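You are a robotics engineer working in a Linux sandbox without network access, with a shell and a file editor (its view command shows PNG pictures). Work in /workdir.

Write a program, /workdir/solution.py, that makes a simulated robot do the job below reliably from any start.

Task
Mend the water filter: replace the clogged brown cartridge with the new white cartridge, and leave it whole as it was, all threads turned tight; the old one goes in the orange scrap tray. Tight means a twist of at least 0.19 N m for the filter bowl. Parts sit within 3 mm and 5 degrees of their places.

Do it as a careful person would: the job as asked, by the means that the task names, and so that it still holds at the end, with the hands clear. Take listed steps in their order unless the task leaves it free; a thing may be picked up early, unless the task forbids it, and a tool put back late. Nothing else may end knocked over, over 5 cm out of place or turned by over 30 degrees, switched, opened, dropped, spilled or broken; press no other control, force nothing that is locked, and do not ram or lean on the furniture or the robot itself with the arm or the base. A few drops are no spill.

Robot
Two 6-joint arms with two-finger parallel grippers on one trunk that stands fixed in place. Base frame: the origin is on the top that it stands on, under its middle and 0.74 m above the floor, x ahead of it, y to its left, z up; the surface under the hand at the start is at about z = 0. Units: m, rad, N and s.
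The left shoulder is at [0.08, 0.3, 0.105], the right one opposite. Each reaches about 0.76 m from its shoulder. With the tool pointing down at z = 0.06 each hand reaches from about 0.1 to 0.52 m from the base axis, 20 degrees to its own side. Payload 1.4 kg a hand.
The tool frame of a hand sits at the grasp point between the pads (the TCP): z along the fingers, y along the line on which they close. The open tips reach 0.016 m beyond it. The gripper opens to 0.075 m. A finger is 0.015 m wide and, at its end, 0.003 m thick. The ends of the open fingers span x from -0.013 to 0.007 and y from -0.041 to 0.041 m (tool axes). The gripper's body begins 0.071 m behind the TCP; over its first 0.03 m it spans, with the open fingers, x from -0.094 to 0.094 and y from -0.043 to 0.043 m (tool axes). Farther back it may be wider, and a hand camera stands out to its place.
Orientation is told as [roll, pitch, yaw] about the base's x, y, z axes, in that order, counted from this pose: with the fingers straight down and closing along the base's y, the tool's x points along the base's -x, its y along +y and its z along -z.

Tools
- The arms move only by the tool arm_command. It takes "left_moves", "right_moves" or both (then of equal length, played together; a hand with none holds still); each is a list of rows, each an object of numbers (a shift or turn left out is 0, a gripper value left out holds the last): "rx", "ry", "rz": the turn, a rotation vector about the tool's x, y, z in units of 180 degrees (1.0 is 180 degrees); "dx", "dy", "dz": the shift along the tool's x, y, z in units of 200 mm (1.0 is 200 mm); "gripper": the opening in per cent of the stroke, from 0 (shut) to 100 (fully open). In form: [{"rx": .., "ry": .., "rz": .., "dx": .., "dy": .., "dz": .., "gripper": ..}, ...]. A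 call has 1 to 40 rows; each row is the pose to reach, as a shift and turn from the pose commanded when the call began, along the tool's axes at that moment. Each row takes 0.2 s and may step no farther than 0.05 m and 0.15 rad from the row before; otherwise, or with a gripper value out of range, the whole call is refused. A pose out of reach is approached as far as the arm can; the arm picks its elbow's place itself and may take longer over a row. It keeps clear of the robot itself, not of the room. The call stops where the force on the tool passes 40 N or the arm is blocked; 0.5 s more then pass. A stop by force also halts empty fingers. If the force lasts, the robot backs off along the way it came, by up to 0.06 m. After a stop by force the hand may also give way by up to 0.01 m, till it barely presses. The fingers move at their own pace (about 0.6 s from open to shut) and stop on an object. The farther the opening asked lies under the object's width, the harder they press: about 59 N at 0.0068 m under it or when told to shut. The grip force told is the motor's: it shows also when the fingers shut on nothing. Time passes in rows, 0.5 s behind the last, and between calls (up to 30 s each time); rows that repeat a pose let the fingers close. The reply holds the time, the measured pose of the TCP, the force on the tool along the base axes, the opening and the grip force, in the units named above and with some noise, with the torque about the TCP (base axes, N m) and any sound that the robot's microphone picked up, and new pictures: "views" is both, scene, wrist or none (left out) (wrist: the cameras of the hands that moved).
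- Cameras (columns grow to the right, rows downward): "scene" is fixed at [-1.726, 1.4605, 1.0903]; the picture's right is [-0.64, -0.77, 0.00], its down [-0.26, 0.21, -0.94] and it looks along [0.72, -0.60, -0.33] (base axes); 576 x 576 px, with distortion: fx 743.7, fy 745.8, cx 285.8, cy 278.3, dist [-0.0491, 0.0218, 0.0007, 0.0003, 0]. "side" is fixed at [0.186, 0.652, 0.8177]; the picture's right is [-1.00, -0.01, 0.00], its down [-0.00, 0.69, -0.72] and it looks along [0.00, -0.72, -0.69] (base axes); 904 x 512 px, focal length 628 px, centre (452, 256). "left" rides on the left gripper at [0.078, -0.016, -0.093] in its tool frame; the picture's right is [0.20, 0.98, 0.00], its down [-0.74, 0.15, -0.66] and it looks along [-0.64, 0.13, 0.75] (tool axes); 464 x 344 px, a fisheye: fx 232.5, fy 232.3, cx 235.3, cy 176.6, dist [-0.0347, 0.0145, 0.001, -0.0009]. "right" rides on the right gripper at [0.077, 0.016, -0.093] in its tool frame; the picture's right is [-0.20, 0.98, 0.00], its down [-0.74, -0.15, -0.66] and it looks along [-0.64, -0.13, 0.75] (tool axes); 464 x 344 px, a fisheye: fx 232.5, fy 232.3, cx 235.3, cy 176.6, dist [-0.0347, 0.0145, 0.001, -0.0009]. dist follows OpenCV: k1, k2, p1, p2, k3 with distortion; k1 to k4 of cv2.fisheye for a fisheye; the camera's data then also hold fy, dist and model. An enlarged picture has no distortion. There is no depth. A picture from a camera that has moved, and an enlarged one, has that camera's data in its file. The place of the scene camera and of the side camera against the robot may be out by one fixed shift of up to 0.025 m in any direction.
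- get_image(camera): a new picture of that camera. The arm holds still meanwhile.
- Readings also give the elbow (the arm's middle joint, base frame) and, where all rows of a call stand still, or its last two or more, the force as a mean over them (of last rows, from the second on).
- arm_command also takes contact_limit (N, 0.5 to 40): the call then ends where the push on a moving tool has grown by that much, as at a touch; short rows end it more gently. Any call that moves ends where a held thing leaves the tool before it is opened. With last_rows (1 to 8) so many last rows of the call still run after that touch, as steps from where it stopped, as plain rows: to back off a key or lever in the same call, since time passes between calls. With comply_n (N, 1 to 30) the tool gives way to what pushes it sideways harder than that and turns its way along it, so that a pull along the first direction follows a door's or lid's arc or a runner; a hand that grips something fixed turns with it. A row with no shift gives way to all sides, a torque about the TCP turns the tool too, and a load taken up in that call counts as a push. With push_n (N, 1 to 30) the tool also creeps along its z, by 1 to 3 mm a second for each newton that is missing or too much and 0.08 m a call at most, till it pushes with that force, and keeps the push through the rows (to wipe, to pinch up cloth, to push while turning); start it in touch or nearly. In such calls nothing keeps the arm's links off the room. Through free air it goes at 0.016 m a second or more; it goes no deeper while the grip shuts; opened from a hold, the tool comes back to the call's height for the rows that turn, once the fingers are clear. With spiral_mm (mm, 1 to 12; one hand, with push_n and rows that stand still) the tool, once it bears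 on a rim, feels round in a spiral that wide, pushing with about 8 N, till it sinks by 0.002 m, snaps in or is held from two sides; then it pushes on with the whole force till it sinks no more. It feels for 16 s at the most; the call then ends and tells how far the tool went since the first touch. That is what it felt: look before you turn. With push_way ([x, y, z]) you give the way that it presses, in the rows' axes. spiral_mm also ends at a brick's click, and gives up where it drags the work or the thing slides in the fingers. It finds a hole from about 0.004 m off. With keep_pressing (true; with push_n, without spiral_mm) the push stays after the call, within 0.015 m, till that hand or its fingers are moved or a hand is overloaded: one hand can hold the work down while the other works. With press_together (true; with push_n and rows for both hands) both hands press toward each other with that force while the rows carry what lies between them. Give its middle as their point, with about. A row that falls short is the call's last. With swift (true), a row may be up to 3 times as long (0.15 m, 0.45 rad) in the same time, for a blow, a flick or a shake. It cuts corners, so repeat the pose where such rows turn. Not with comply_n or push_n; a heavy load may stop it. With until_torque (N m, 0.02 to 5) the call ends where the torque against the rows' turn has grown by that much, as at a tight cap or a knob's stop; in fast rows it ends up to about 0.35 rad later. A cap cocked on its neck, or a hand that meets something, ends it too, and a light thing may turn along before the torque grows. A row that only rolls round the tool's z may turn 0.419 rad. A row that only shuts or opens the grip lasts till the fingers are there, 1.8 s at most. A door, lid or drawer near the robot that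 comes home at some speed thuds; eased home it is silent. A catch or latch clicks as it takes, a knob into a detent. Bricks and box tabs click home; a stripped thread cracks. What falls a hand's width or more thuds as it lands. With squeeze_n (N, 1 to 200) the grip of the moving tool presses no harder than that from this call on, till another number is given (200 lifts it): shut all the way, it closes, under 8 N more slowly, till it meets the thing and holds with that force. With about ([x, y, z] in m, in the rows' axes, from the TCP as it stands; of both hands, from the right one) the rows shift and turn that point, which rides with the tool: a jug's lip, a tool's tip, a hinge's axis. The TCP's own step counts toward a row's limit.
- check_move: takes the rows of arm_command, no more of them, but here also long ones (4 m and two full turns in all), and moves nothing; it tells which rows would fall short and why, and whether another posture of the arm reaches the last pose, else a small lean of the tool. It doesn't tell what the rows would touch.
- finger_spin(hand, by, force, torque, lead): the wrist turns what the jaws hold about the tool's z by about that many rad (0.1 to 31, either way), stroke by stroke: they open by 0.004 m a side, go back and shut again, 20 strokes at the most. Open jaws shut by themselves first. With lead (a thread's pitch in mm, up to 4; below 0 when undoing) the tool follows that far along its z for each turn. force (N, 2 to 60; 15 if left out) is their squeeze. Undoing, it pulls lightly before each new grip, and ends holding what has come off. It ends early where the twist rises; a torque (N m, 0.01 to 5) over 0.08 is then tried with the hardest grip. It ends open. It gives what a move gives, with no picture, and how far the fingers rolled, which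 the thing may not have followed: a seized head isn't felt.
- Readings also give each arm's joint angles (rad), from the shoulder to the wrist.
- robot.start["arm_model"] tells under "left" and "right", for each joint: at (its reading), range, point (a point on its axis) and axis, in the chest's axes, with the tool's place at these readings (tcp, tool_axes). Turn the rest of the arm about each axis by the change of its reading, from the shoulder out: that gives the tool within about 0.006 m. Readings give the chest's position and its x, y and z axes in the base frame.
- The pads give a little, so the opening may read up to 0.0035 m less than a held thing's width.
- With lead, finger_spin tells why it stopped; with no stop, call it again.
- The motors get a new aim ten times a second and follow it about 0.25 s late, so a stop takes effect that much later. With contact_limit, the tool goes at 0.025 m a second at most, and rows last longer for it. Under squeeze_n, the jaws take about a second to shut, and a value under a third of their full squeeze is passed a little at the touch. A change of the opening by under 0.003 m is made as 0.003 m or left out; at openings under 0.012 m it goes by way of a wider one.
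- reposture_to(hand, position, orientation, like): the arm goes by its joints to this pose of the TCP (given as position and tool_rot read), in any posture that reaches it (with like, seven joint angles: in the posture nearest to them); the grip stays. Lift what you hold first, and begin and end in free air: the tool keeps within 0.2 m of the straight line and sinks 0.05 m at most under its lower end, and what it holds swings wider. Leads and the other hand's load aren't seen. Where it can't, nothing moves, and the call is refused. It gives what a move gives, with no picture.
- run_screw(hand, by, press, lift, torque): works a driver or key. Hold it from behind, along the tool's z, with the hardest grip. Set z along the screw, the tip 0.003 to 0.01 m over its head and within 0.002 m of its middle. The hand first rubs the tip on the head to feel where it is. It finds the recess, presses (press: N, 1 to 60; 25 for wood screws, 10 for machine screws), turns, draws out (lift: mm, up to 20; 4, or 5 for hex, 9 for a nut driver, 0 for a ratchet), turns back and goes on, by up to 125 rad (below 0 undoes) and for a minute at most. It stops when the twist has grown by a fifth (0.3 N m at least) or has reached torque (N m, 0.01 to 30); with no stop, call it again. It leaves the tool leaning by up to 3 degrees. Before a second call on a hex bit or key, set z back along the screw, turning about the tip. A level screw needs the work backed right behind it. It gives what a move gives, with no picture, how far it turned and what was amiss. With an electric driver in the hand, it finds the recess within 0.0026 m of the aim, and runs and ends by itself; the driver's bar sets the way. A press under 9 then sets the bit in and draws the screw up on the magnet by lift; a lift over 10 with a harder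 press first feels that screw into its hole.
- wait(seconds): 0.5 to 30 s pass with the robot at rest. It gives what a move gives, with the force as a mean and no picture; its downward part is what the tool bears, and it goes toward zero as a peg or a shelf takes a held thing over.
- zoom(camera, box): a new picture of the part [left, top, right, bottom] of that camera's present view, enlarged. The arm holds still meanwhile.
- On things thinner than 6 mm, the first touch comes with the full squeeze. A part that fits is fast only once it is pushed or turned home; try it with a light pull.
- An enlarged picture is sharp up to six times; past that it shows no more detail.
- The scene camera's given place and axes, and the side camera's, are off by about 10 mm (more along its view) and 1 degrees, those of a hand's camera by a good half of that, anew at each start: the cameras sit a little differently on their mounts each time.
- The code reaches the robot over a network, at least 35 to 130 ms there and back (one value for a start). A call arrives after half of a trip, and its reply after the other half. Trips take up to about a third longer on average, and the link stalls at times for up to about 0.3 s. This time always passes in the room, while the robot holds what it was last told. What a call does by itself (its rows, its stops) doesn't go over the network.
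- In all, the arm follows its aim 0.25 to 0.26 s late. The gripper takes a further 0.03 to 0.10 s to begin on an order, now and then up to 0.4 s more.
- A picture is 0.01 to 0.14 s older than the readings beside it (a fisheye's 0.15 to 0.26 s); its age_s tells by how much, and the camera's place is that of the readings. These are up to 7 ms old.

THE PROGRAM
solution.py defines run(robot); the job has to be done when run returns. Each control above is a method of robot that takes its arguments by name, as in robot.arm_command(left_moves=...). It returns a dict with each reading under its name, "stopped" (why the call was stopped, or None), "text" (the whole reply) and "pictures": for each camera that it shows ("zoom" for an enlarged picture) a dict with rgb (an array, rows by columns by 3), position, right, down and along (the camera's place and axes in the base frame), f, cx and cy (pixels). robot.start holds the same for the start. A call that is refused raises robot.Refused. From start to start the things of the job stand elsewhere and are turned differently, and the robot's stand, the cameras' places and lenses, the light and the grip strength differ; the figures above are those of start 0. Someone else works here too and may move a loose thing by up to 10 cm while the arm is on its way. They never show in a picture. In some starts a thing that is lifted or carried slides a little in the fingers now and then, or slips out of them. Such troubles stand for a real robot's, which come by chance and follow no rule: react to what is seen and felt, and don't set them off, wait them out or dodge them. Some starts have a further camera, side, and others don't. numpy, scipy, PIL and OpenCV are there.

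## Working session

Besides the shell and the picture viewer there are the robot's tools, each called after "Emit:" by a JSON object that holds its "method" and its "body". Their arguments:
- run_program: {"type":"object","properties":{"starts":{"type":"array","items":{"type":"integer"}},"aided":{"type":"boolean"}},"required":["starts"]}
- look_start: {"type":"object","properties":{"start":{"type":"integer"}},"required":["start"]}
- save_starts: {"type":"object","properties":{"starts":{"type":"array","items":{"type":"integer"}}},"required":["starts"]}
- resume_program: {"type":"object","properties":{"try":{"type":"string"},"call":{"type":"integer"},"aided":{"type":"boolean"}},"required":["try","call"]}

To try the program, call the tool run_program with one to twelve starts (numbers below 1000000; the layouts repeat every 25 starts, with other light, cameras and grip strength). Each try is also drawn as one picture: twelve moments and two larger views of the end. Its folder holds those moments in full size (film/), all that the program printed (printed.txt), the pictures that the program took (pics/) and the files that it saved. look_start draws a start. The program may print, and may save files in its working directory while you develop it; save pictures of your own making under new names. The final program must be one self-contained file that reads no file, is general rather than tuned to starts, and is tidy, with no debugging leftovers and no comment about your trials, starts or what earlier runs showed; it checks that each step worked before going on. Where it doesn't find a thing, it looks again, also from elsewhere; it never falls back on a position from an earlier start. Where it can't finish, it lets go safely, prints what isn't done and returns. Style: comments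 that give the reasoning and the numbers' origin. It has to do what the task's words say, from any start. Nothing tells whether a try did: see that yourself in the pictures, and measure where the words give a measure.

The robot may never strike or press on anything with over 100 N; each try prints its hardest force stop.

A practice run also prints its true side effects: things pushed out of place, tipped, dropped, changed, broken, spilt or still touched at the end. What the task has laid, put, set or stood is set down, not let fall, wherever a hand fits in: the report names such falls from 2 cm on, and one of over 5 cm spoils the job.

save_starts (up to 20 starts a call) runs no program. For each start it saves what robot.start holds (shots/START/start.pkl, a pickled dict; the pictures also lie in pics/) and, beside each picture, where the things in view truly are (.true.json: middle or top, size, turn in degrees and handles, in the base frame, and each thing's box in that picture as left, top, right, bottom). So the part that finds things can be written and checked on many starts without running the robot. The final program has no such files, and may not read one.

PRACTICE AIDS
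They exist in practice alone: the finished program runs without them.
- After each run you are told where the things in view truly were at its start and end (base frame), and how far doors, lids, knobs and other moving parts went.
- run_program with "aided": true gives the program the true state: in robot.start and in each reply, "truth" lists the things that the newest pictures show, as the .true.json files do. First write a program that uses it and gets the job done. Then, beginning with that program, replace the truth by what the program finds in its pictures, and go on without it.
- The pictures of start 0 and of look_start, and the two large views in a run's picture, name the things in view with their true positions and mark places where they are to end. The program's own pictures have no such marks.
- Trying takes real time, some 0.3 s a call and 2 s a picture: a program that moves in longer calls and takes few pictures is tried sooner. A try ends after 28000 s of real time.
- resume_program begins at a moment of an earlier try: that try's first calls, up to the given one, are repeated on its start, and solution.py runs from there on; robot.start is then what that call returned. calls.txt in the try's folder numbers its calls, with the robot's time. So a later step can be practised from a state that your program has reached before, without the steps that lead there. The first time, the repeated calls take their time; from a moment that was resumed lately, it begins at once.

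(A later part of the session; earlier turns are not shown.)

```bash
cd /workdir; cat summ.py; python summ.py; cat dev/e3.py dev/e4.py; cat dev/t4.py dev/t5.py; ls shots/6 shots/6/pics runs/007_start6
```

```text
import json,pickle,glob,numpy as np
for s in range(25):
    d=pickle.load(open(f'shots/{s}/start.pkl','rb'))
    T={}
    for f in glob.glob(f'shots/{s}/pics/*.true.json'):
        for t in json.load(open(f))['things']:
            if 'centre' in t: T[(t['name'],t['centre'][2])]=t
    print('==',s,list(d['pictures']),d['left_position'],d['right_position'],'scene',d['pictures']['scene']['position'],'side',d['pictures'].get('side',{}).get('position'))
    st=sorted([t for t in T.values() if t['name'] in('mesh screen','resin cartridge','carbon cartridge','top strainer','clogged brown cartridge')],key=lambda t:t['centre'][2])
    print('   ',[(t['name'][:6],t['foot_top_z'],t['size'][0]) for t in st])
    for t in T.values():
        if t not in st: print('   ',t['name'],t['centre'],t['size'],t['yaw'])
== 0 ['scene', 'right', 'left', 'side'] [0.3999, 0.2962, 0.1295] [0.3084, -0.2978, 0.1302] scene [-1.726   1.4605  1.0903] side [0.186  0.652  0.8177]
    [('clogge', [0.042, 0.074], 0.052), ('mesh s', [0.067, 0.084], 0.055), ('resin ', [0.077, 0.109], 0.052), ('mesh s', [0.102, 0.119], 0.055), ('carbon', [0.112, 0.144], 0.052), ('top st', [0.137, 0.155], 0.055)]
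    white cartridge [0.204, -0.325, 0.016] [0.052, 0.052, 0.032] 175.0
    filter bowl [0.165, -0.17, 0.107] [0.068, 0.068, 0.145] -90.0
    filter leaflet [0.425, -0.291, 0.133] [0.42, 0.193, 0.265] -81.0
    orange scrap tray [0.141, -0.47, 0.014] [0.13, 0.11, 0.028] -70.0
== 1 ['scene', 'right', 'left', 'side'] [0.4, 0.2966, 0.1308] [0.3086, -0.2965, 0.1303] scene [1.9233 0.5218 1.2498] side [2.0541 0.4731 0.6185]
    [('clogge', [0.042, 0.074], 0.052), ('mesh s', [0.067, 0.084], 0.055), ('resin ', [0.077, 0.109], 0.052), ('mesh s', [0.102, 0.119], 0.055), ('carbon', [0.112, 0.144], 0.052), ('top st', [0.137, 0.155], 0.055)]
    white cartridge [0.218, -0.14, 0.016] [0.052, 0.052, 0.032] -98.0
    filter bowl [0.4, -0.279, 0.107] [0.068, 0.068, 0.145] 135.0
    filter leaflet [0.243, -0.589, 0.133] [0.42, 0.193, 0.265] 131.0
    orange scrap tray [0.38, -0.028, 0.014] [0.13, 0.11, 0.028] -41.0
== 2 ['scene', 'right', 'left', 'side'] [0.3994, 0.2969, 0.1171] [0.187, -0.6247, 0.1309] scene [ 1.3459 -0.0227  0.7463] side [1.7771 2.7517 0.7589]
    [('clogge', [0.042, 0.074], 0.052), ('mesh s', [0.067, 0.084], 0.055), ('resin ', [0.077, 0.109], 0.052), ('mesh s', [0.102, 0.119], 0.055), ('carbon', [0.112, 0.144], 0.052), ('top st', [0.137, 0.155], 0.055)]
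    white cartridge [0.351, -0.107, 0.016] [0.052, 0.052, 0.032] -36.0
    filter bowl [0.4, -0.279, 0.107] [0.068, 0.068, 0.145] 135.0
    filter leaflet [0.307, -0.521, 0.133] [0.42, 0.193, 0.265] 154.0
    orange scrap tray [0.161, -0.018, 0.014] [0.13, 0.11, 0.028] 130.0
== 3 ['scene', 'right', 'left', 'side'] [0.308, 0.2967, 0.133] [0.3992, -0.2966, 0.133] scene [-2.2895 -0.1373  0.7398] side [-2.8062  0.4082  0.7647]
    [('clogge', [0.042, 0.074], 0.052), ('mesh s', [0.067, 0.084], 0.055), ('resin ', [0.077, 0.109], 0.052), ('mesh s', [0.102, 0.119], 0.055), ('carbon', [0.112, 0.144], 0.052), ('top st', [0.137, 0.155], 0.055)]
    white cartridge [0.021, 0.09, 0.016] [0.052, 0.052, 0.032] 175.0
    filter bowl [0.165, 0.23, 0.107] [0.068, 0.068, 0.145] -87.0
    filter leaflet [0.417, 0.342, 0.133] [0.42, 0.193, 0.265] -70.0
    orange scrap tray [0.219, -0.097, 0.014] [0.13, 0.11, 0.028] -112.0
== 4 ['scene', 'right', 'left', 'side'] [0.3888, 0.2183, 0.1304] [0.3996, -0.297, 0.1307] scene [-0.7585  0.4611  1.2585] side [-1.9759 -0.1824  1.2694]
    [('clogge', [0.042, 0.074], 0.052), ('mesh s', [0.067, 0.084], 0.055), ('resin ', [0.077, 0.109], 0.052), ('mesh s', [0.102, 0.119], 0.055), ('carbon', [0.112, 0.144], 0.052), ('top st', [0.137, 0.155], 0.055)]
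    white cartridge [0.139, -0.047, 0.016] [0.052, 0.052, 0.032] 175.0
    filter bowl [0.165, 0.13, 0.107] [0.068, 0.068, 0.145] -90.0
    filter leaflet [0.489, 0.22, 0.133] [0.42, 0.193, 0.265] -89.0
    orange scrap tray [0.274, -0.156, 0.014] [0.13, 0.11, 0.028] -119.0
== 5 ['scene', 'right', 'left', 'side'] [0.3083, 0.2961, 0.1306] [0.3993, -0.297, 0.1307] scene [-1.0952  0.2486  1.3869] side [-1.6034  1.4777  1.2978]
    [('clogge', [0.042, 0.074], 0.052), ('mesh s', [0.067, 0.084], 0.055), ('resin ', [0.077, 0.109], 0.052), ('mesh s', [0.102, 0.119], 0.055), ('carbon', [0.112, 0.144], 0.052), ('top st', [0.137, 0.155], 0.055)]
    white cartridge [0.018, 0.125, 0.016] [0.052, 0.052, 0.032] -115.0
    filter bowl [0.165, 0.13, 0.107] [0.068, 0.068, 0.145] -90.0
    filter leaflet [0.409, 0.033, 0.133] [0.42, 0.193, 0.265] -101.0
    orange scrap tray [0.17, -0.08, 0.014] [0.13, 0.11, 0.028] -75.0
== 6 ['scene', 'right', 'left', 'side'] [0.3997, 0.2962, 0.1302] [0.3995, -0.2971, 0.1306] scene [-0.9678  0.2387  1.5074] side [-1.0444  0.4618  0.7037]
    [('clogge', [0.042, 0.074], 0.052), ('mesh s', [0.067, 0.084], 0.055), ('resin ', [0.077, 0.109], 0.052), ('mesh s', [0.102, 0.119], 0.055), ('carbon', [0.112, 0.144], 0.052), ('top st', [0.137, 0.155], 0.055)]
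    white cartridge [0.07, -0.084, 0.016] [0.052, 0.052, 0.032] 20.0
    filter bowl [0.165, 0.03, 0.107] [0.068, 0.068, 0.145] -90.0
    orange scrap tray [0.249, -0.182, 0.014] [0.13, 0.11, 0.028] 90.0
    filter leaflet [0.503, -0.001, 0.133] [0.42, 0.193, 0.265] -94.0
== 7 ['scene', 'right', 'left', 'side'] [0.3993, 0.296, 0.1185] [0.3086, -0.2968, 0.1306] scene [-0.9946  0.774   1.0972] side [-1.2608  1.5959  1.3313]
    [('clogge', [0.042, 0.074], 0.052), ('mesh s', [0.067, 0.084], 0.055), ('resin ', [0.077, 0.109], 0.052), ('mesh s', [0.102, 0.119], 0.055), ('carbon', [0.112, 0.144], 0.052), ('top st', [0.137, 0.155], 0.055)]
    white cartridge [0.03, -0.14, 0.016] [0.052, 0.052, 0.032] -74.0
    filter bowl [0.165, -0.07, 0.107] [0.068, 0.068, 0.145] -90.0
    orange scrap tray [0.222, -0.35, 0.014] [0.13, 0.11, 0.028] -62.0
    filter leaflet [0.432, -0.135, 0.133] [0.42, 0.193, 0.265] -89.0
== 8 ['scene', 'right', 'left', 'side'] [0.3083, 0.2966, 0.1362] [0.3989, -0.2966, 0.1306] scene [-1.0198  0.6948  1.4396] side [-2.4341  0.0736  0.733 ]
    [('clogge', [0.042, 0.074], 0.052), ('mesh s', [0.067, 0.084], 0.055), ('resin ', [0.077, 0.109], 0.052), ('mesh s', [0.102, 0.119], 0.055), ('carbon', [0.112, 0.144], 0.052), ('top st', [0.137, 0.155], 0.055)]
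    white cartridge [0.151, -0.113, 0.016] [0.052, 0.052, 0.032] -131.0
    filter bowl [0.165, 0.13, 0.107] [0.068, 0.068, 0.145] -90.0
    filter leaflet [0.463, 0.232, 0.133] [0.42, 0.193, 0.265] -85.0
    orange scrap tray [0.282, -0.196, 0.014] [0.13, 0.11, 0.028] -75.0
== 9 ['scene', 'right', 'left'] [0.3088, 0.2974, 0.1304] [0.3993, -0.2963, 0.1176] scene [-1.5102  0.2866  1.3086] side None
    [('clogge', [0.042, 0.074], 0.052), ('mesh s', [0.067, 0.084], 0.055), ('resin ', [0.077, 0.109], 0.052), ('mesh s', [0.102, 0.119], 0.055), ('carbon', [0.112, 0.144], 0.052), ('top st', [0.137, 0.155], 0.055)]
    white cartridge [0.044, 0.143, 0.016] [0.052, 0.052, 0.032] 126.0
    filter bowl [0.165, 0.23, 0.107] [0.068, 0.068, 0.145] -87.0
    filter leaflet [0.415, 0.351, 0.133] [0.42, 0.193, 0.265] -89.0
    orange scrap tray [0.174, -0.022, 0.014] [0.13, 0.11, 0.028] 20.0
== 10 ['scene', 'right', 'left', 'side'] [0.3085, 0.2964, 0.1302] [0.3994, -0.2963, 0.1306] scene [-2.2257 -0.2855  0.7168] side [-2.7193  0.2328  0.9322]
    [('clogge', [0.042, 0.074], 0.052), ('mesh s', [0.067, 0.084], 0.055), ('resin ', [0.077, 0.109], 0.052), ('mesh s', [0.102, 0.119], 0.055), ('carbon', [0.112, 0.144], 0.052), ('top st', [0.137, 0.155], 0.055)]
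    white cartridge [0.133, -0.06, 0.016] [0.052, 0.052, 0.032] 57.0
    filter bowl [0.165, 0.13, 0.107] [0.068, 0.068, 0.145] -90.0
    orange scrap tray [0.203, -0.193, 0.014] [0.13, 0.11, 0.028] -99.0
    filter leaflet [0.419, 0.067, 0.133] [0.42, 0.193, 0.265] -85.0
== 11 ['scene', 'right', 'left', 'side'] [0.3089, 0.2965, 0.1413] [0.3996, -0.2967, 0.1306] scene [-2.4405 -0.4493  0.7938] side [-1.2665  0.3441  0.8928]
    [('clogge', [0.042, 0.074], 0.052), ('mesh s', [0.067, 0.084], 0.055), ('resin ', [0.077, 0.109], 0.052), ('mesh s', [0.102, 0.119], 0.055), ('carbon', [0.112, 0.144], 0.052), ('top st', [0.137, 0.155], 0.055)]
    white cartridge [0.014, 0.116, 0.016] [0.052, 0.052, 0.032] -162.0
    filter bowl [0.165, 0.13, 0.107] [0.068, 0.068, 0.145] -90.0
    filter leaflet [0.469, 0.071, 0.133] [0.42, 0.193, 0.265] -79.0
    orange scrap tray [0.191, -0.094, 0.014] [0.13, 0.11, 0.028] -58.0
== 12 ['scene', 'right', 'left', 'side'] [0.3995, 0.2962, 0.1306] [0.3995, -0.2964, 0.1309] scene [-1.3428  1.0282  1.2236] side [-2.248  -0.3857  1.0302]
    [('clogge', [0.042, 0.074], 0.052), ('mesh s', [0.067, 0.084], 0.055), ('resin ', [0.077, 0.109], 0.052), ('mesh s', [0.102, 0.119], 0.055), ('carbon', [0.112, 0.144], 0.052), ('top st', [0.137, 0.155], 0.055)]
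    white cartridge [0.097, -0.019, 0.016] [0.052, 0.052, 0.032] 41.0
    filter bowl [0.165, 0.13, 0.107] [0.068, 0.068, 0.145] -90.0
    filter leaflet [0.511, 0.112, 0.133] [0.42, 0.193, 0.265] -90.0
    orange scrap tray [0.289, -0.13, 0.014] [0.13, 0.11, 0.028] -75.0
== 13 ['scene', 'right', 'left', 'side'] [0.3995, 0.2969, 0.1308] [0.3998, -0.2971, 0.1307] scene [-0.1037  0.5656  1.1469] side [-1.3938  0.1008  1.44  ]
    [('clogge', [0.042, 0.074], 0.052), ('mesh s', [0.067, 0.084], 0.055), ('resin ', [0.077, 0.109], 0.052), ('mesh s', [0.102, 0.119], 0.055), ('carbon', [0.112, 0.144], 0.052), ('top st', [0.137, 0.155], 0.055)]
    white cartridge [0.016, -0.158, 0.016] [0.052, 0.052, 0.032] 136.0
    filter bowl [0.165, 0.03, 0.107] [0.068, 0.068, 0.145] -90.0
    orange scrap tray [0.197, -0.236, 0.014] [0.13, 0.11, 0.028] -114.0
    filter leaflet [0.449, -0.014, 0.133] [0.42, 0.193, 0.265] -96.0
== 14 ['scene', 'right', 'left', 'side'] [0.3993, 0.2965, 0.1339] [0.3085, -0.2963, 0.1302] scene [-2.4358 -0.4161  0.7641] side [-1.6737  1.5179  0.9956]
    [('clogge', [0.042, 0.074], 0.052), ('mesh s', [0.067, 0.084], 0.055), ('resin ', [0.077, 0.109], 0.052), ('mesh s', [0.102, 0.119], 0.055), ('carbon', [0.112, 0.144], 0.052), ('top st', [0.137, 0.155], 0.055)]
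    white cartridge [0.233, -0.359, 0.016] [0.052, 0.052, 0.032] 84.0
    filter bowl [0.165, -0.17, 0.107] [0.068, 0.068, 0.145] -90.0
    filter leaflet [0.42, -0.194, 0.133] [0.42, 0.193, 0.265] -78.0
    orange scrap tray [0.083, -0.521, 0.014] [0.13, 0.11, 0.028] -91.0
== 15 ['scene', 'right', 'left', 'side'] [0.3091, 0.296, 0.1298] [0.3992, -0.2964, 0.1305] scene [-0.7466  0.4607  1.4472] side [-1.9583 -0.1546  1.4589]
    [('clogge', [0.042, 0.074], 0.052), ('mesh s', [0.067, 0.084], 0.055), ('resin ', [0.077, 0.109], 0.052), ('mesh s', [0.102, 0.119], 0.055), ('carbon', [0.112, 0.144], 0.052), ('top st', [0.137, 0.155], 0.055)]
    white cartridge [0.022, 0.156, 0.016] [0.052, 0.052, 0.032] 152.0
    filter bowl [0.165, 0.13, 0.107] [0.068, 0.068, 0.145] -90.0
    filter leaflet [0.417, 0.25, 0.133] [0.42, 0.193, 0.265] -97.0
    orange scrap tray [0.173, -0.121, 0.014] [0.13, 0.11, 0.028] 160.0
== 16 ['scene', 'right', 'left', 'side'] [0.3992, 0.2959, 0.1282] [0.3062, -0.297, 0.1306] scene [-0.0724 -0.038   0.6022] side [0.5131 0.4405 1.501 ]
    [('clogge', [0.042, 0.074], 0.052), ('mesh s', [0.067, 0.084], 0.055), ('resin ', [0.077, 0.109], 0.052), ('mesh s', [0.102, 0.119], 0.055), ('carbon', [0.112, 0.144], 0.052)]
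    white cartridge [0.06, -0.147, 0.016] [0.052, 0.052, 0.032] -34.0
    filter bowl [0.165, -0.07, 0.107] [0.068, 0.068, 0.145] -90.0
    orange scrap tray [0.204, -0.241, 0.014] [0.13, 0.11, 0.028] -71.0
    filter leaflet [0.452, -0.164, 0.133] [0.42, 0.193, 0.265] -102.0
== 17 ['scene', 'right', 'left', 'side'] [0.3996, 0.2963, 0.1297] [0.3086, -0.2968, 0.1305] scene [-1.7797  0.8371  1.3281] side [-3.1099 -0.2264  1.3992]
    [('clogge', [0.042, 0.074], 0.052), ('mesh s', [0.067, 0.084], 0.055), ('resin ', [0.077, 0.109], 0.052), ('mesh s', [0.102, 0.119], 0.055), ('carbon', [0.112, 0.144], 0.052), ('top st', [0.137, 0.155], 0.055)]
    white cartridge [0.018, -0.152, 0.016] [0.052, 0.052, 0.032] 46.0
    filter bowl [0.165, -0.07, 0.107] [0.068, 0.068, 0.145] -90.0
    orange scrap tray [0.287, -0.374, 0.014] [0.13, 0.11, 0.028] -82.0
    filter leaflet [0.4, -0.07, 0.133] [0.42, 0.193, 0.265] -86.0
== 18 ['scene', 'right', 'left', 'side'] [0.3794, 0.4096, 0.1309] [0.3999, -0.2966, 0.1305] scene [-1.6383  0.2931  0.8785] side [-2.6306 -0.7464  1.376 ]
    [('clogge', [0.042, 0.074], 0.052), ('mesh s', [0.067, 0.084], 0.055), ('resin ', [0.077, 0.109], 0.052), ('mesh s', [0.102, 0.119], 0.055), ('carbon', [0.112, 0.144], 0.052), ('top st', [0.137, 0.155], 0.055)]
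    white cartridge [0.0, -0.151, 0.016] [0.052, 0.052, 0.032] 143.0
    filter bowl [0.165, 0.03, 0.107] [0.068, 0.068, 0.145] -90.0
    orange scrap tray [0.259, -0.26, 0.014] [0.13, 0.11, 0.028] -57.0
    filter leaflet [0.424, 0.112, 0.133] [0.42, 0.193, 0.265] -74.0
== 19 ['scene', 'right', 'left', 'side'] [0.3084, 0.2977, 0.1346] [0.3993, -0.2962, 0.1343] scene [-0.0851  0.018   0.5863] side [-0.7788  0.341   1.4575]
    [('clogge', [0.042, 0.074], 0.052), ('mesh s', [0.067, 0.084], 0.055), ('resin ', [0.077, 0.109], 0.052), ('mesh s', [0.102, 0.119], 0.055), ('carbon', [0.112, 0.144], 0.052), ('top st', [0.137, 0.155], 0.055)]
    white cartridge [0.024, 0.098, 0.016] [0.052, 0.052, 0.032] 114.0
    filter bowl [0.165, 0.23, 0.107] [0.068, 0.068, 0.145] -87.0
    filter leaflet [0.393, 0.096, 0.133] [0.42, 0.193, 0.265] -103.0
    orange scrap tray [0.159, -0.108, 0.014] [0.13, 0.11, 0.028] -93.0
== 20 ['scene', 'right', 'left', 'side'] [0.3082, 0.2976, 0.1317] [0.3992, -0.2964, 0.1258] scene [-1.5461  0.3997  0.7745] side [-0.402   2.5937  1.2355]
    [('clogge', [0.042, 0.074], 0.052), ('mesh s', [0.067, 0.084], 0.055), ('resin ', [0.077, 0.109], 0.052), ('mesh s', [0.102, 0.119], 0.055), ('carbon', [0.112, 0.144], 0.052), ('top st', [0.137, 0.155], 0.055)]
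    white cartridge [0.07, 0.098, 0.016] [0.052, 0.052, 0.032] -46.0
    filter bowl [0.165, 0.23, 0.107] [0.068, 0.068, 0.145] -87.0
    filter leaflet [0.409, 0.329, 0.133] [0.42, 0.193, 0.265] -88.0
    orange scrap tray [0.224, -0.088, 0.014] [0.13, 0.11, 0.028] -78.0
== 21 ['scene', 'right', 'left', 'side'] [0.3084, 0.2959, 0.1272] [0.4001, -0.297, 0.1306] scene [-1.5551  0.2906  0.9419] side [-2.1389  1.3304  1.2879]
    [('clogge', [0.042, 0.074], 0.052), ('mesh s', [0.067, 0.084], 0.055), ('resin ', [0.077, 0.109], 0.052), ('mesh s', [0.102, 0.119], 0.055), ('carbon', [0.112, 0.144], 0.052), ('top st', [0.137, 0.155], 0.055)]
    white cartridge [0.003, 0.109, 0.016] [0.052, 0.052, 0.032] 177.0
    filter bowl [0.165, 0.13, 0.107] [0.068, 0.068, 0.145] -90.0
    filter leaflet [0.44, 0.24, 0.133] [0.42, 0.193, 0.265] -90.0
    orange scrap tray [0.17, -0.137, 0.014] [0.13, 0.11, 0.028] -108.0
== 22 ['scene', 'right', 'left', 'side'] [0.3083, 0.297, 0.1323] [0.3996, -0.2972, 0.1324] scene [-0.6243  0.5428  1.0857] side [-2.1452  0.3162  0.6042]
    [('clogge', [0.042, 0.074], 0.052), ('mesh s', [0.067, 0.084], 0.055), ('resin ', [0.077, 0.109], 0.052), ('mesh s', [0.102, 0.119], 0.055), ('carbon', [0.112, 0.144], 0.052), ('top st', [0.137, 0.155], 0.055)]
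    white cartridge [0.135, 0.022, 0.016] [0.052, 0.052, 0.032] -40.0
    filter bowl [0.165, 0.23, 0.107] [0.068, 0.068, 0.145] -87.0
    filter leaflet [0.429, 0.198, 0.133] [0.42, 0.193, 0.265] -99.0
    orange scrap tray [0.177, -0.11, 0.014] [0.13, 0.11, 0.028] -101.0
== 23 ['scene', 'right', 'left', 'side'] [0.3083, 0.2964, 0.1332] [0.3993, -0.2965, 0.1306] scene [-1.2246  0.4248  0.8499] side [-1.1448  0.2323  1.5046]
    [('clogge', [0.042, 0.074], 0.052), ('mesh s', [0.067, 0.084], 0.055), ('resin ', [0.077, 0.109], 0.052), ('mesh s', [0.102, 0.119], 0.055), ('carbon', [0.112, 0.144], 0.052), ('top st', [0.137, 0.155], 0.055)]
    white cartridge [0.093, -0.054, 0.016] [0.052, 0.052, 0.032] -71.0
    filter bowl [0.165, 0.13, 0.107] [0.068, 0.068, 0.145] -90.0
    filter leaflet [0.454, 0.199, 0.133] [0.42, 0.193, 0.265] -107.0
    orange scrap tray [0.278, -0.145, 0.014] [0.13, 0.11, 0.028] -125.0
== 24 ['scene', 'right', 'left', 'side'] [0.3898, 0.2189, 0.1349] [0.3996, -0.2967, 0.1305] scene [-0.5209  0.4621  1.482 ] side [-0.7397  1.3727  0.9387]
    [('clogge', [0.042, 0.074], 0.052), ('mesh s', [0.067, 0.084], 0.055), ('resin ', [0.077, 0.109], 0.052), ('mesh s', [0.102, 0.119], 0.055), ('carbon', [0.112, 0.144], 0.052), ('top st', [0.137, 0.155], 0.055)]
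    white cartridge [0.188, -0.045, 0.016] [0.052, 0.052, 0.032] 95.0
    filter bowl [0.165, 0.13, 0.107] [0.068, 0.068, 0.145] -90.0
    filter leaflet [0.482, 0.26, 0.133] [0.42, 0.193, 0.265] -85.0
    orange scrap tray [0.208, -0.185, 0.014] [0.13, 0.11, 0.028] -93.0
import os
Z=np.array([0,0,1.])
def turn(A,c,ang,pitch=0.0,n=None,**kw):
    n=n or int(np.ceil(abs(ang)/0.12)); p0,R0=A.cp.copy(),A.cR.copy()
    return A.rows([(c+rz(ang*k/n)@(p0-c)+Z*pitch*ang*k/n/2/np.pi,rz(ang*k/n)@R0) for k in range(1,n+1)],**kw)
def run(robot):
    print(os.getcwd(),os.path.exists('/workdir/dev/kin.py'))
    T=things(robot.start); c=np.array(T['filter bowl']['centre']); c[2]=0
    A=Arm(robot,'right'); B=Arm(robot,'left'); az=A.az(c)
    A.line([0.3,A.p[1],0.16],lean_R(0,0.3)); A.line([0.3,A.p[1],0.25],lean_R(0,0.6))
    a0=np.radians(35)
    R=lean_R(a0,np.radians(42)); u=rz(a0)@[1,0,0]
    A.line(c+0.23*Z-0.03*u,R)
    p=c+0.188*Z-0.004*u
    A.line(p,R); A.settle(p,R); A.show('at'); A.pic('at',[120,40,360,240])
    A.grip(0,squeeze_n=30); A.show('shut'); A.pic('shut',[120,40,360,240])
    zoom_at(robot,'side',p,0.08)
    A.line(A.p,A.R); A.show('relax')
    z0=0.107
    for s in range(24):
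        turn(A,c,np.radians(90),0.002); A.show('turn')
        A.line(A.cp+0.006*Z); A.show('pull'); t=truth(robot,['bowl'])['filter bowl']
        if t['centre'][2]>z0+0.003: break
        z0=t['centre'][2]
        A.line(A.cp-0.006*Z)
        A.grip(70); turn(A,c,np.radians(-90)); A.grip(0); A.show('shut')
    zoom_at(robot,'side',c+0.05*Z,0.06); zoom_at(robot,'scene',c+0.05*Z,0.06)
    dump()
Z=np.array([0,0,1.])
def turn(A,c,ang,pitch=0.0,n=None,**kw):
    n=n or int(np.ceil(abs(ang)/0.12)); p0,R0=A.cp.copy(),A.cR.copy()
    return A.rows([(c+rz(ang*k/n)@(p0-c)+Z*pitch*ang*k/n/2/np.pi,rz(ang*k/n)@R0) for k in range(1,n+1)],**kw)
def run(robot):
    print(robot.start.keys())
    S=pickle.load(open('/workdir/shots/6/start.pkl','rb'))
    robot.start['pictures']=S['pictures']; robot.start['arm_model']=S['arm_model']
    c=np.array([0.165,0.03,0])
    A=Arm(robot,'right'); B=Arm(robot,'left')
    A.cp+=np.array([-2.6,1.7,0.8])/1000; A.cR=rot(np.radians([0.3,0.8,0.6]))@A.R
    A.line(A.cp+[0.002,-0.001,0]); A.show(); truth(robot,['bowl','top'])
    A.line(A.cp+0.01*Z); turn(A,c+[0.002,-0.002,0],np.radians(-53)); A.show(); truth(robot,['bowl','top'])
    for k in range(6):
        A.line(A.cp+0.02*Z,step=0.006); A.show(); truth(robot,['bowl','top'])
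    assert A.p[2]>0.32
    A.pic('held'); zoom_at(robot,'side',c+0.17*Z,0.07); 
    R=A.cR.copy()
    B.line([0.3,0.3,0.16],lean_R(0,0.3)); B.line([0.3,0.3,0.2],lean_R(0,0.6)); 
    azb=B.az(c); u=rz(azb)@[1,0,0]
    A.line([0.33,-0.07,0.325],rz(-0.55)@R); A.show(); truth(robot,['bowl'])
    A.line([0.33,-0.07,0.17]); A.show(); truth(robot,['bowl'])
    for k in range(10):
        A.line(A.cp-0.003*Z); A.show(); 
        if A.cp[2]-A.p[2]<-0.003: break
    truth(robot,['bowl'])
    A.grip(100); A.line(A.cp+0.05*Z); truth(robot,['bowl']); A.pic('bowl')
    A.line([0.3,-0.15,0.25]);
    az=A.az(c); u=rz(az)@[1,0,0]
    for tilt,back,z in ((30,0.06,0.2),(42,0.06,0.1),(42,0.0,0.089)):
        R=lean_R(az,np.radians(tilt)); p=c-back*u+z*Z+[0,-0.005,0]
        A.line(p,R); A.settle(p,R); A.show(); A.pic('stack'); A.pic('stack',[130,30,330,230]); A.pic('stack',[160,10,300,150]); A.pic('stack',[160,110,300,250])
    zoom_at(robot,'side',c+0.1*Z,0.06); zoom_at(robot,'scene',c+0.1*Z,0.06); truth(robot)
    dump()
for f in ('lib','fit','rz'): exec(open(f'/workdir/dev/{f}.py').read())
L=pickle.load(open('runs/009_start6/log.pkl','rb'))
S=disc(.026,.042,.067,top=False,bottom=False)+disc(.0275,.067,.077)+disc(.026,.077,.102,False,False)+disc(.0275,.102,.112)+disc(.026,.112,.137,False,False)+disc(.0275,.137,.147)
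V=[]
for grp in ((3,4,5,6),(7,8,9,10),(11,12,13,14)):
    cams=[Cam(L[i]['pic']) for i in grp[1:]]
    r=fit(S,cams[:1],[0.165,0.0295,0],np.eye(3),[.005]*3+[.04,.04,0],pivot=(0,0,0.09))
    r=fit(S,cams,r['p'],r['R'],[.002]*3+[.02,.02,0],pivot=(0,0,0.09))
    print(r['p'],np.degrees(rotvec(r['R'])),r['q'])
    V+=[(C,r['p'],r['R']) for C in cams]
rs=np.arange(.003,.046,.0002); zs=np.arange(0,.16,.0002)
M=rzmap(V,rs,zs); peaks(M,rs,zs,32)
# bowl: run 007 zooms and scene zoom of start 2
V2=[]
for f,c in (('runs/007_start6/pics/009_zoom.png',[.165,.03,.005]),('runs/003_start2/pics/002_zoom.png',None),('runs/006_start6/pics/022_zoom.png',None),('runs/006_start6/pics/017_zoom.png',[.165,.03,.005])):
    C=Cam(load(f))
    if c is None:
        u=[257,330] if 'start2' in f else [470,400]; d=C.rays(np.array(u)); t=[.4,-.279,.1] if 'start2' in f else [.165,.03,.11]
        c=C.p+d*np.linalg.norm(t-C.p)-[0,0,t[2]]
    r=fit(S,[C],c,np.eye(3),[.006]*3+[.02,.02,0],pivot=(0,0,0.1)); print(r['p'],np.degrees(rotvec(r['R'])),r['q']); V2.append((C,r['p'],r['R']))
sheet([cv2.resize(overlay(C,S,p,R),None,fx=464/C.rgb.shape[0],fy=464/C.rgb.shape[0])[:,:500] for C,p,R in V2],4,'pics/m.png')
zs=np.arange(0,.19,.0002); M2=rzmap(V2[:2]+V2[3:],rs,zs); peaks(M2,rs,zs,26)
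for f in ('lib','fit'): exec(open(f'/workdir/dev/{f}.py').read())
C=Cam(load('runs/003_start2/pics/002_zoom.png')); p=np.array([0.4008,-0.2925,-0.0119]); R=rot(np.radians([-.75,-.52,0]))@rz(np.radians(135))
for n,u,z in (('L',(18,543),.006),('R',(526,525),.006),('far',(380,397),.006),('boltL',(53,538),.007),('boltR',(489,514),.007),('boltF',(369,412),.007),('brassL end',(122,554),.02),('brassR end',(418,443),.02)):
    d=R.T@C.rays(np.array(u)); e=R.T@(C.p-p); print(n,e+d*(z-e[2])/d[2])
# leaflet from start 19 zoom and start 2 zoom: corners
C=Cam(load('runs/003_start19/pics/003_zoom.png'))
for n,u,z in (('BL',(62,418),0),('TL',(88,54),.265),('BR',(463,575),0)):
    d=C.rays(np.array(u)); X=C.p+d*(z-C.p[2])/d[2]; print(n,rz(np.radians(103))@(X-[.393,.096,0]))
# pole and arm bases
for s,u,z in ((19,(311,369),.045),(19,(265,349),.025),(16,(259,409),.045),(16,(308,361),.025),(13,(343,366),.045),(13,(361,299),.025)):
    C=Cam(load(f'shots/{s}/pics/000_scene.png')); d=C.rays(np.array(u)); print(s,C.p+d*(z-C.p[2])/d[2])
runs/007_start6:
calls.txt
film
film.png
log.pkl
pics
printed.txt
solution.py

shots/6:
pics
start.pkl

shots/6/pics:
000_left.json
000_left.png
000_left.true.json
000_right.json
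000_right.png
000_right.true.json
000_scene.json
000_scene.png
000_scene.true.json
000_side.json
000_side.png
000_side.true.json
```

View /workdir/start0/pics/000_side.png

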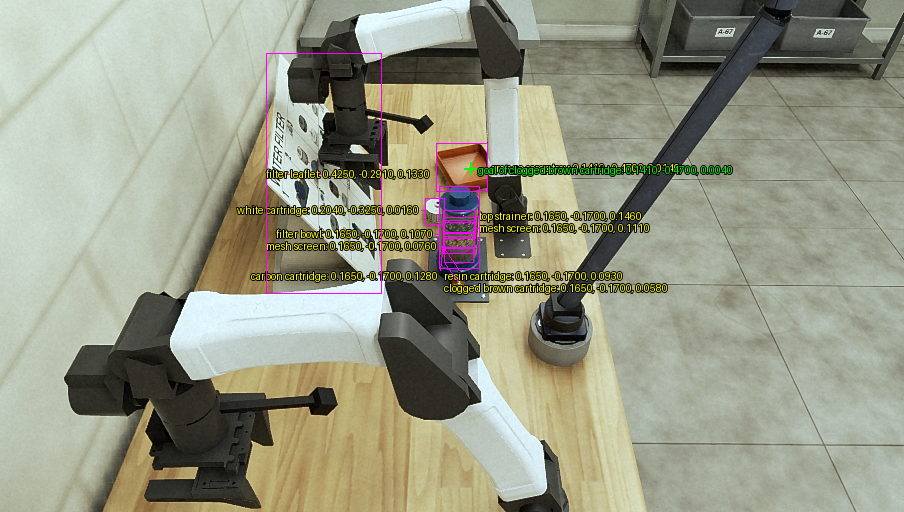

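```bash
cd /workdir; ls runs/009_start6/pics runs/009_start6/film | head -80; cat dev/mont.py; cut -c1-260 runs/009_start6/printed.txt | head -70
```

```text
runs/009_start6/film:
00_153s.png
01_155s.png
02_159s.png
03_161s.png
04_162s.png
05_165s.png
06_167s.png
07_175s.png
08_182s.png
09_185s.png
10_200s.png
11_200s.png

runs/009_start6/pics:
126_scene.json
126_scene.png
129_scene.json
129_scene.png
131_scene.json
131_scene.png
133_scene.json
133_scene.png
135_scene.json
135_scene.png
137_scene.json
137_scene.png
139_scene.json
139_scene.png
141_scene.json
141_scene.png
142_right.json
142_right.png
143_zoom.json
143_zoom.png
147_scene.json
147_scene.png
149_scene.json
149_scene.png
159_scene.json
159_scene.png
162_scene.json
162_scene.png
163_right.json
163_right.png
169_right.json
169_right.png
170_zoom.json
170_zoom.png
171_zoom.json
171_zoom.png
172_zoom.json
172_zoom.png
178_right.json
178_right.png
179_zoom.json
179_zoom.png
180_zoom.json
180_zoom.png
181_zoom.json
181_zoom.png
186_right.json
186_right.png
187_zoom.json
187_zoom.png
188_zoom.json
188_zoom.png
189_zoom.json
189_zoom.png
190_zoom.json
190_zoom.png
191_zoom.json
191_zoom.png
192_scene.json
192_scene.png
import sys
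from PIL import Image,ImageDraw
out,cols,w=sys.argv[1],int(sys.argv[2]),int(sys.argv[3]); fs=sys.argv[4:]
ims=[Image.open(f).convert('RGB') for f in fs]
ims=[im.resize((w,int(im.size[1]*w/im.size[0])),Image.LANCZOS) for im in ims]
rows=[ims[i:i+cols] for i in range(0,len(ims),cols)]
W=Image.new('RGB',(w*cols,sum(max(i.size[1] for i in r) for r in rows)))
y=0;n=0
for r in rows:
    for i,im in enumerate(r):
        ImageDraw.Draw(im).text((3,3),'/'.join(fs[n].split('/')[-3::2]),fill='red'); n+=1
        W.paste(im,(i*w,y))
    y+=max(i.size[1] for i in r)
W.save(out)
dict_keys(['stopped', 'text', 't', 'left_position', 'left_tool_rot', 'left_ft_force', 'left_torque', 'left_finger_gap', 'left_gripper_force', 'left_joint angles', 'left_elbow', 'right_position', 'right_tool_rot', 'right_ft_force', 'right_torque', 'right_finger
 t 154.5 p [0.1748 0.0265 0.1988] cmd-p [-2.4  1.9  0.8] cmd-R [0.4 0.8 0.6] F [-2.2 -2.3 -3.3] T [ 0.03 -0.05 -0.06] gap 0.0338 31.0 
  TRUTH  filter bowl [0.165, 0.03, 0.119] yaw -17.0 tilt 2; top strainer [0.165, 0.031, 0.146] yaw -89.0 tilt 0
 t 157.7 p [0.1687 0.0219 0.2071] cmd-p [1.9 2.  2.5] cmd-R [ 0.9 -0.3 -1.3] F [2.2 2.5 1.7] T [0.01 0.05 0.03] gap 0.0338 31.5 
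  TRUTH  filter bowl [0.164, 0.028, 0.127] yaw -69.0 tilt 1; top strainer [0.164, 0.029, 0.146] yaw -90.0 tilt 0
 t 159.3 p [0.1705 0.0241 0.2287] cmd-p [ 0.1 -0.2  0.9] cmd-R [-0.1  0.1 -0.4] F [-0.2 -4.2 -4.7] T [0.07 0.01 0.04] gap 0.0338 31.4 
  TRUTH  top strainer [0.164, 0.029, 0.146] yaw -90.0 tilt 0; filter bowl [0.165, 0.031, 0.148] yaw -69.0 tilt 0
 t 160.8 p [0.1714 0.0239 0.2481] cmd-p [-0.8  0.   1.5] cmd-R [ 0.  -0.  -0.3] F [-0.8 -2.7 -4.6] T [ 0.06 -0.03  0.02] gap 0.0338 31.3 
  TRUTH  top strainer [0.164, 0.029, 0.146] yaw -90.0 tilt 0; filter bowl [0.165, 0.031, 0.168] yaw -69.0 tilt 1
 t 162.3 p [0.1703 0.0233 0.2687] cmd-p [0.3 0.6 0.9] cmd-R [-0.1  0.  -0.5] F [-0.6 -3.4 -6.1] T [0.06 0.01 0.04] gap 0.0338 31.2 
  TRUTH  top strainer [0.164, 0.029, 0.146] yaw -90.0 tilt 0; filter bowl [0.164, 0.031, 0.189] yaw -69.0 tilt 0
 t 163.8 p [0.1705 0.0241 0.2882] cmd-p [ 0.1 -0.2  1.4] cmd-R [ 0.  -0.  -0.5] F [ 0.4 -1.7 -5.7] T [0.02 0.   0.05] gap 0.0338 31.4 
  TRUTH  top strainer [0.164, 0.03, 0.146] yaw -91.0 tilt 0; filter bowl [0.164, 0.033, 0.209] yaw -69.0 tilt 1
 t 165.4 p [0.1705 0.0246 0.309 ] cmd-p [ 0.1 -0.7  0.6] cmd-R [-0.2  0.1 -0.5] F [ 0.6 -3.1 -5.8] T [ 0.08 -0.02  0.05] gap 0.0338 31.2 
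  TRUTH  top strainer [0.164, 0.03, 0.146] yaw -91.0 tilt 0; filter bowl [0.164, 0.033, 0.229] yaw -69.0 tilt 0
 t 166.9 p [0.1703 0.024  0.3293] cmd-p [ 0.3 -0.1  0.3] cmd-R [-0.2  0.1 -0.5] F [-0.4 -3.1 -5.7] T [0.07 0.01 0.03] gap 0.0338 30.5 
  TRUTH  top strainer [0.164, 0.03, 0.146] yaw -91.0 tilt 0; filter bowl [0.163, 0.034, 0.25] yaw -69.0 tilt 0
 t 172.3 p [ 0.3263 -0.0751  0.3204] cmd-p [3.7 5.1 4.6] cmd-R [ 1.1 -1.  -0.1] F [-2.1 -3.3 -5.1] T [-0.06  0.07 -0.06] gap 0.0338 30.9 
  TRUTH  filter bowl [0.325, -0.069, 0.245] yaw -101.0 tilt 1
 t 174.5 p [ 0.3239 -0.0769  0.1634] cmd-p [6.1 6.9 6.6] cmd-R [ 1.8 -2.2  0.3] F [ 2.9  2.7 -0.2] T [-0.01  0.03 -0.04] gap 0.0338 31.2 
  TRUTH  filter bowl [0.324, -0.071, 0.088] yaw -101.0 tilt 2
 t 175.4 p [ 0.3271 -0.0748  0.1619] cmd-p [2.9 4.8 5.1] cmd-R [ 1.  -1.4  0.4] F [0.9 3.5 0.9] T [-0.11  0.02 -0.02] gap 0.0338 31.6 
 t 176.2 p [ 0.3267 -0.074   0.1598] cmd-p [3.3 4.  4.2] cmd-R [ 1.1 -1.4  0.2] F [1.2 2.3 0.7] T [-0.08  0.07 -0.02] gap 0.0338 31.1 
 t 177.1 p [ 0.3271 -0.0745  0.1564] cmd-p [2.9 4.5 4.6] cmd-R [ 1.1 -1.4  0.4] F [2.3 2.9 0.3] T [-0.05  0.05 -0.04] gap 0.0338 31.6 
 t 177.9 p [ 0.3274 -0.0739  0.1545] cmd-p [2.6 3.9 3.5] cmd-R [ 1.  -1.3  0.2] F [1.6 2.4 0.7] T [-0.09  0.01 -0.02] gap 0.0338 31.4 
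 t 178.7 p [ 0.3274 -0.0738  0.1515] cmd-p [2.6 3.8 3.5] cmd-R [ 1.  -1.3  0.3] F [0.7 1.7 0.8] T [-0.1   0.06 -0.01] gap 0.0338 31.0 
 t 179.5 p [ 0.328  -0.0739  0.1494] cmd-p [2.  3.9 2.6] cmd-R [ 0.9 -1.2  0.4] F [0.7 1.5 0.5] T [-0.03  0.02 -0.06] gap 0.0338 31.1 
 t 180.3 p [ 0.3291 -0.073   0.1488] cmd-p [0.9 3.  0.2] cmd-R [ 0.5 -1.   0.3] F [0.4 0.5 7.4] T [-0.14  0.19 -0.04] gap 0.0338 31.4 
 t 181.1 p [ 0.3317 -0.0693  0.1489] cmd-p [-1.7 -0.7 -2.9] cmd-R [-0.5 -0.1  0.1] F [ 0.8 -0.3  7.6] T [-0.11  0.23  0.  ] gap 0.0338 30.6 
 t 181.9 p [ 0.3344 -0.0671  0.1491] cmd-p [-4.4 -2.9 -6.1] cmd-R [-1.2  0.7  0.1] F [-0.4 -0.6  8.4] T [-0.08  0.18  0.01] gap 0.0338 30.7 
  TRUTH  filter bowl [0.331, -0.065, 0.075] yaw -100.0 tilt 5
  TRUTH  filter bowl [0.327, -0.069, 0.073] yaw -100.0 tilt 0
 t 190.9 p [ 0.1479 -0.0308  0.2003] cmd-p [-1.4 -3.8 -0.5] cmd-R [-0.6  0.2 -0.2] F [1.  2.6 1.9] T [ 0.04 -0.03  0.  ] gap 0.0745 0.1 
 t 195.4 p [ 0.1467 -0.0309  0.1004] cmd-p [0.3 0.5 0.9] cmd-R [ 0.2 -0.2 -0.2] F [-0.8 -1.7 -1.3] T [0.02 0.05 0.03] gap 0.0745 0.1 
 t 199.5 p [0.1641 0.0254 0.0885] cmd-p [-0.9  0.3  0.3] cmd-R [ 0.1 -0.2  0.3] F [1.8 2.7 0.8] T [-0.03  0.    0.03] gap 0.0745 0.0 
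  TRUTH  orange scrap tray [0.249, -0.182, 0.014] yaw 90.0 tilt 0; white cartridge [0.07, -0.084, 0.016] yaw 20.0 tilt 0; clogged brown cartridge [0.165, 0.029, 0.058] yaw -90.0 tilt 0; filter bowl [0.327, -0.069, 0.073] yaw -100.0 tilt 0; mesh screen [0.165, 
```

View /workdir/runs/009_start6/film.png

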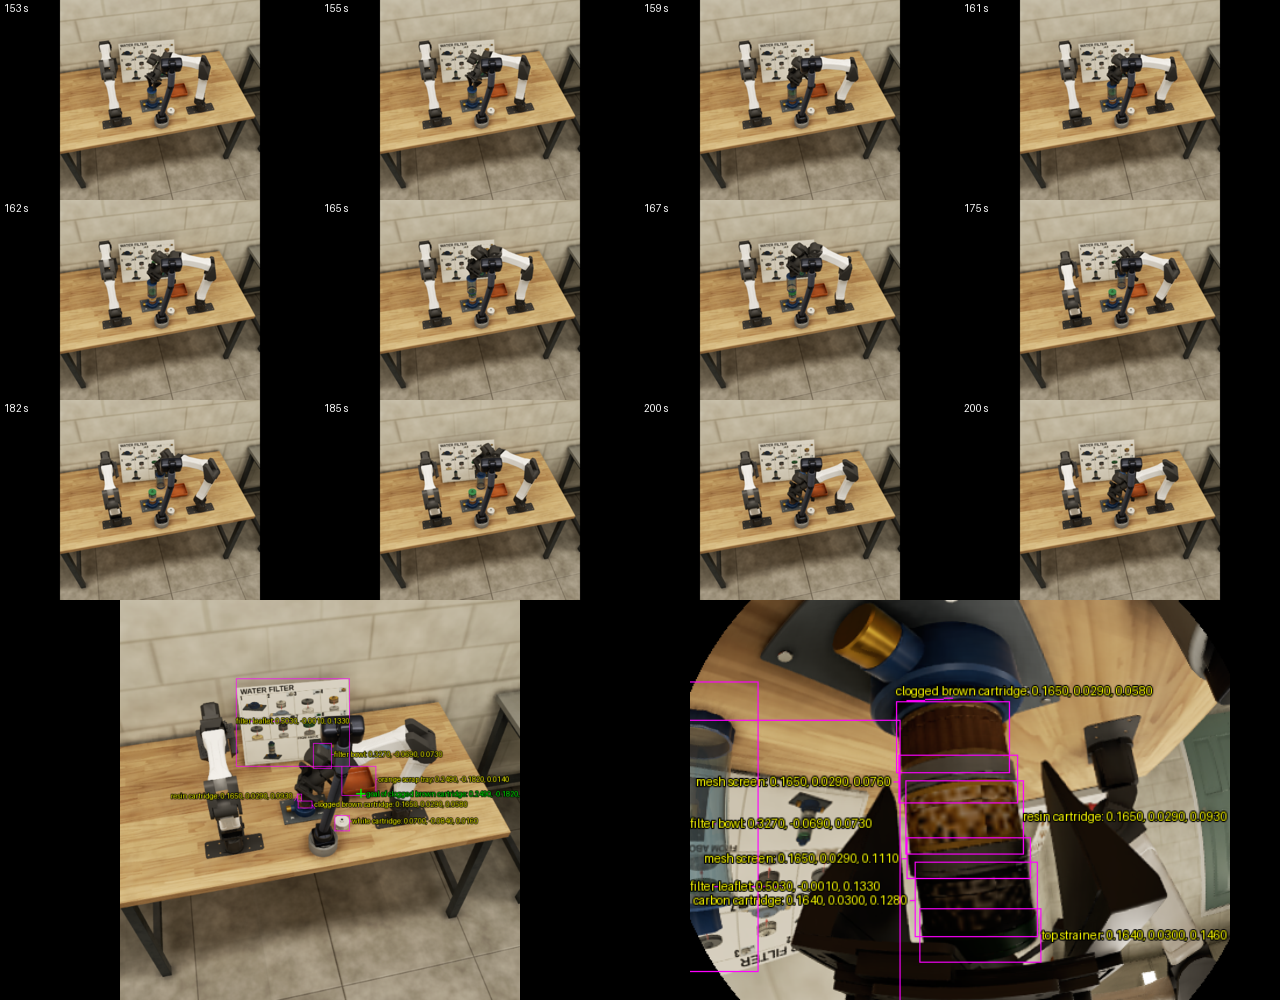

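```bash
cd /workdir; python dev/mont.py pics/m.png 4 400 runs/009_start6/pics/{142_right,163_right,169_right,178_right,170_zoom,179_zoom,187_zoom,189_zoom}.png runs/003_start19/pics/003_zoom.png runs/009_start6/pics/190_zoom.png runs/009_start6/pics/143_zoom.png
```

```text
(no output)
```

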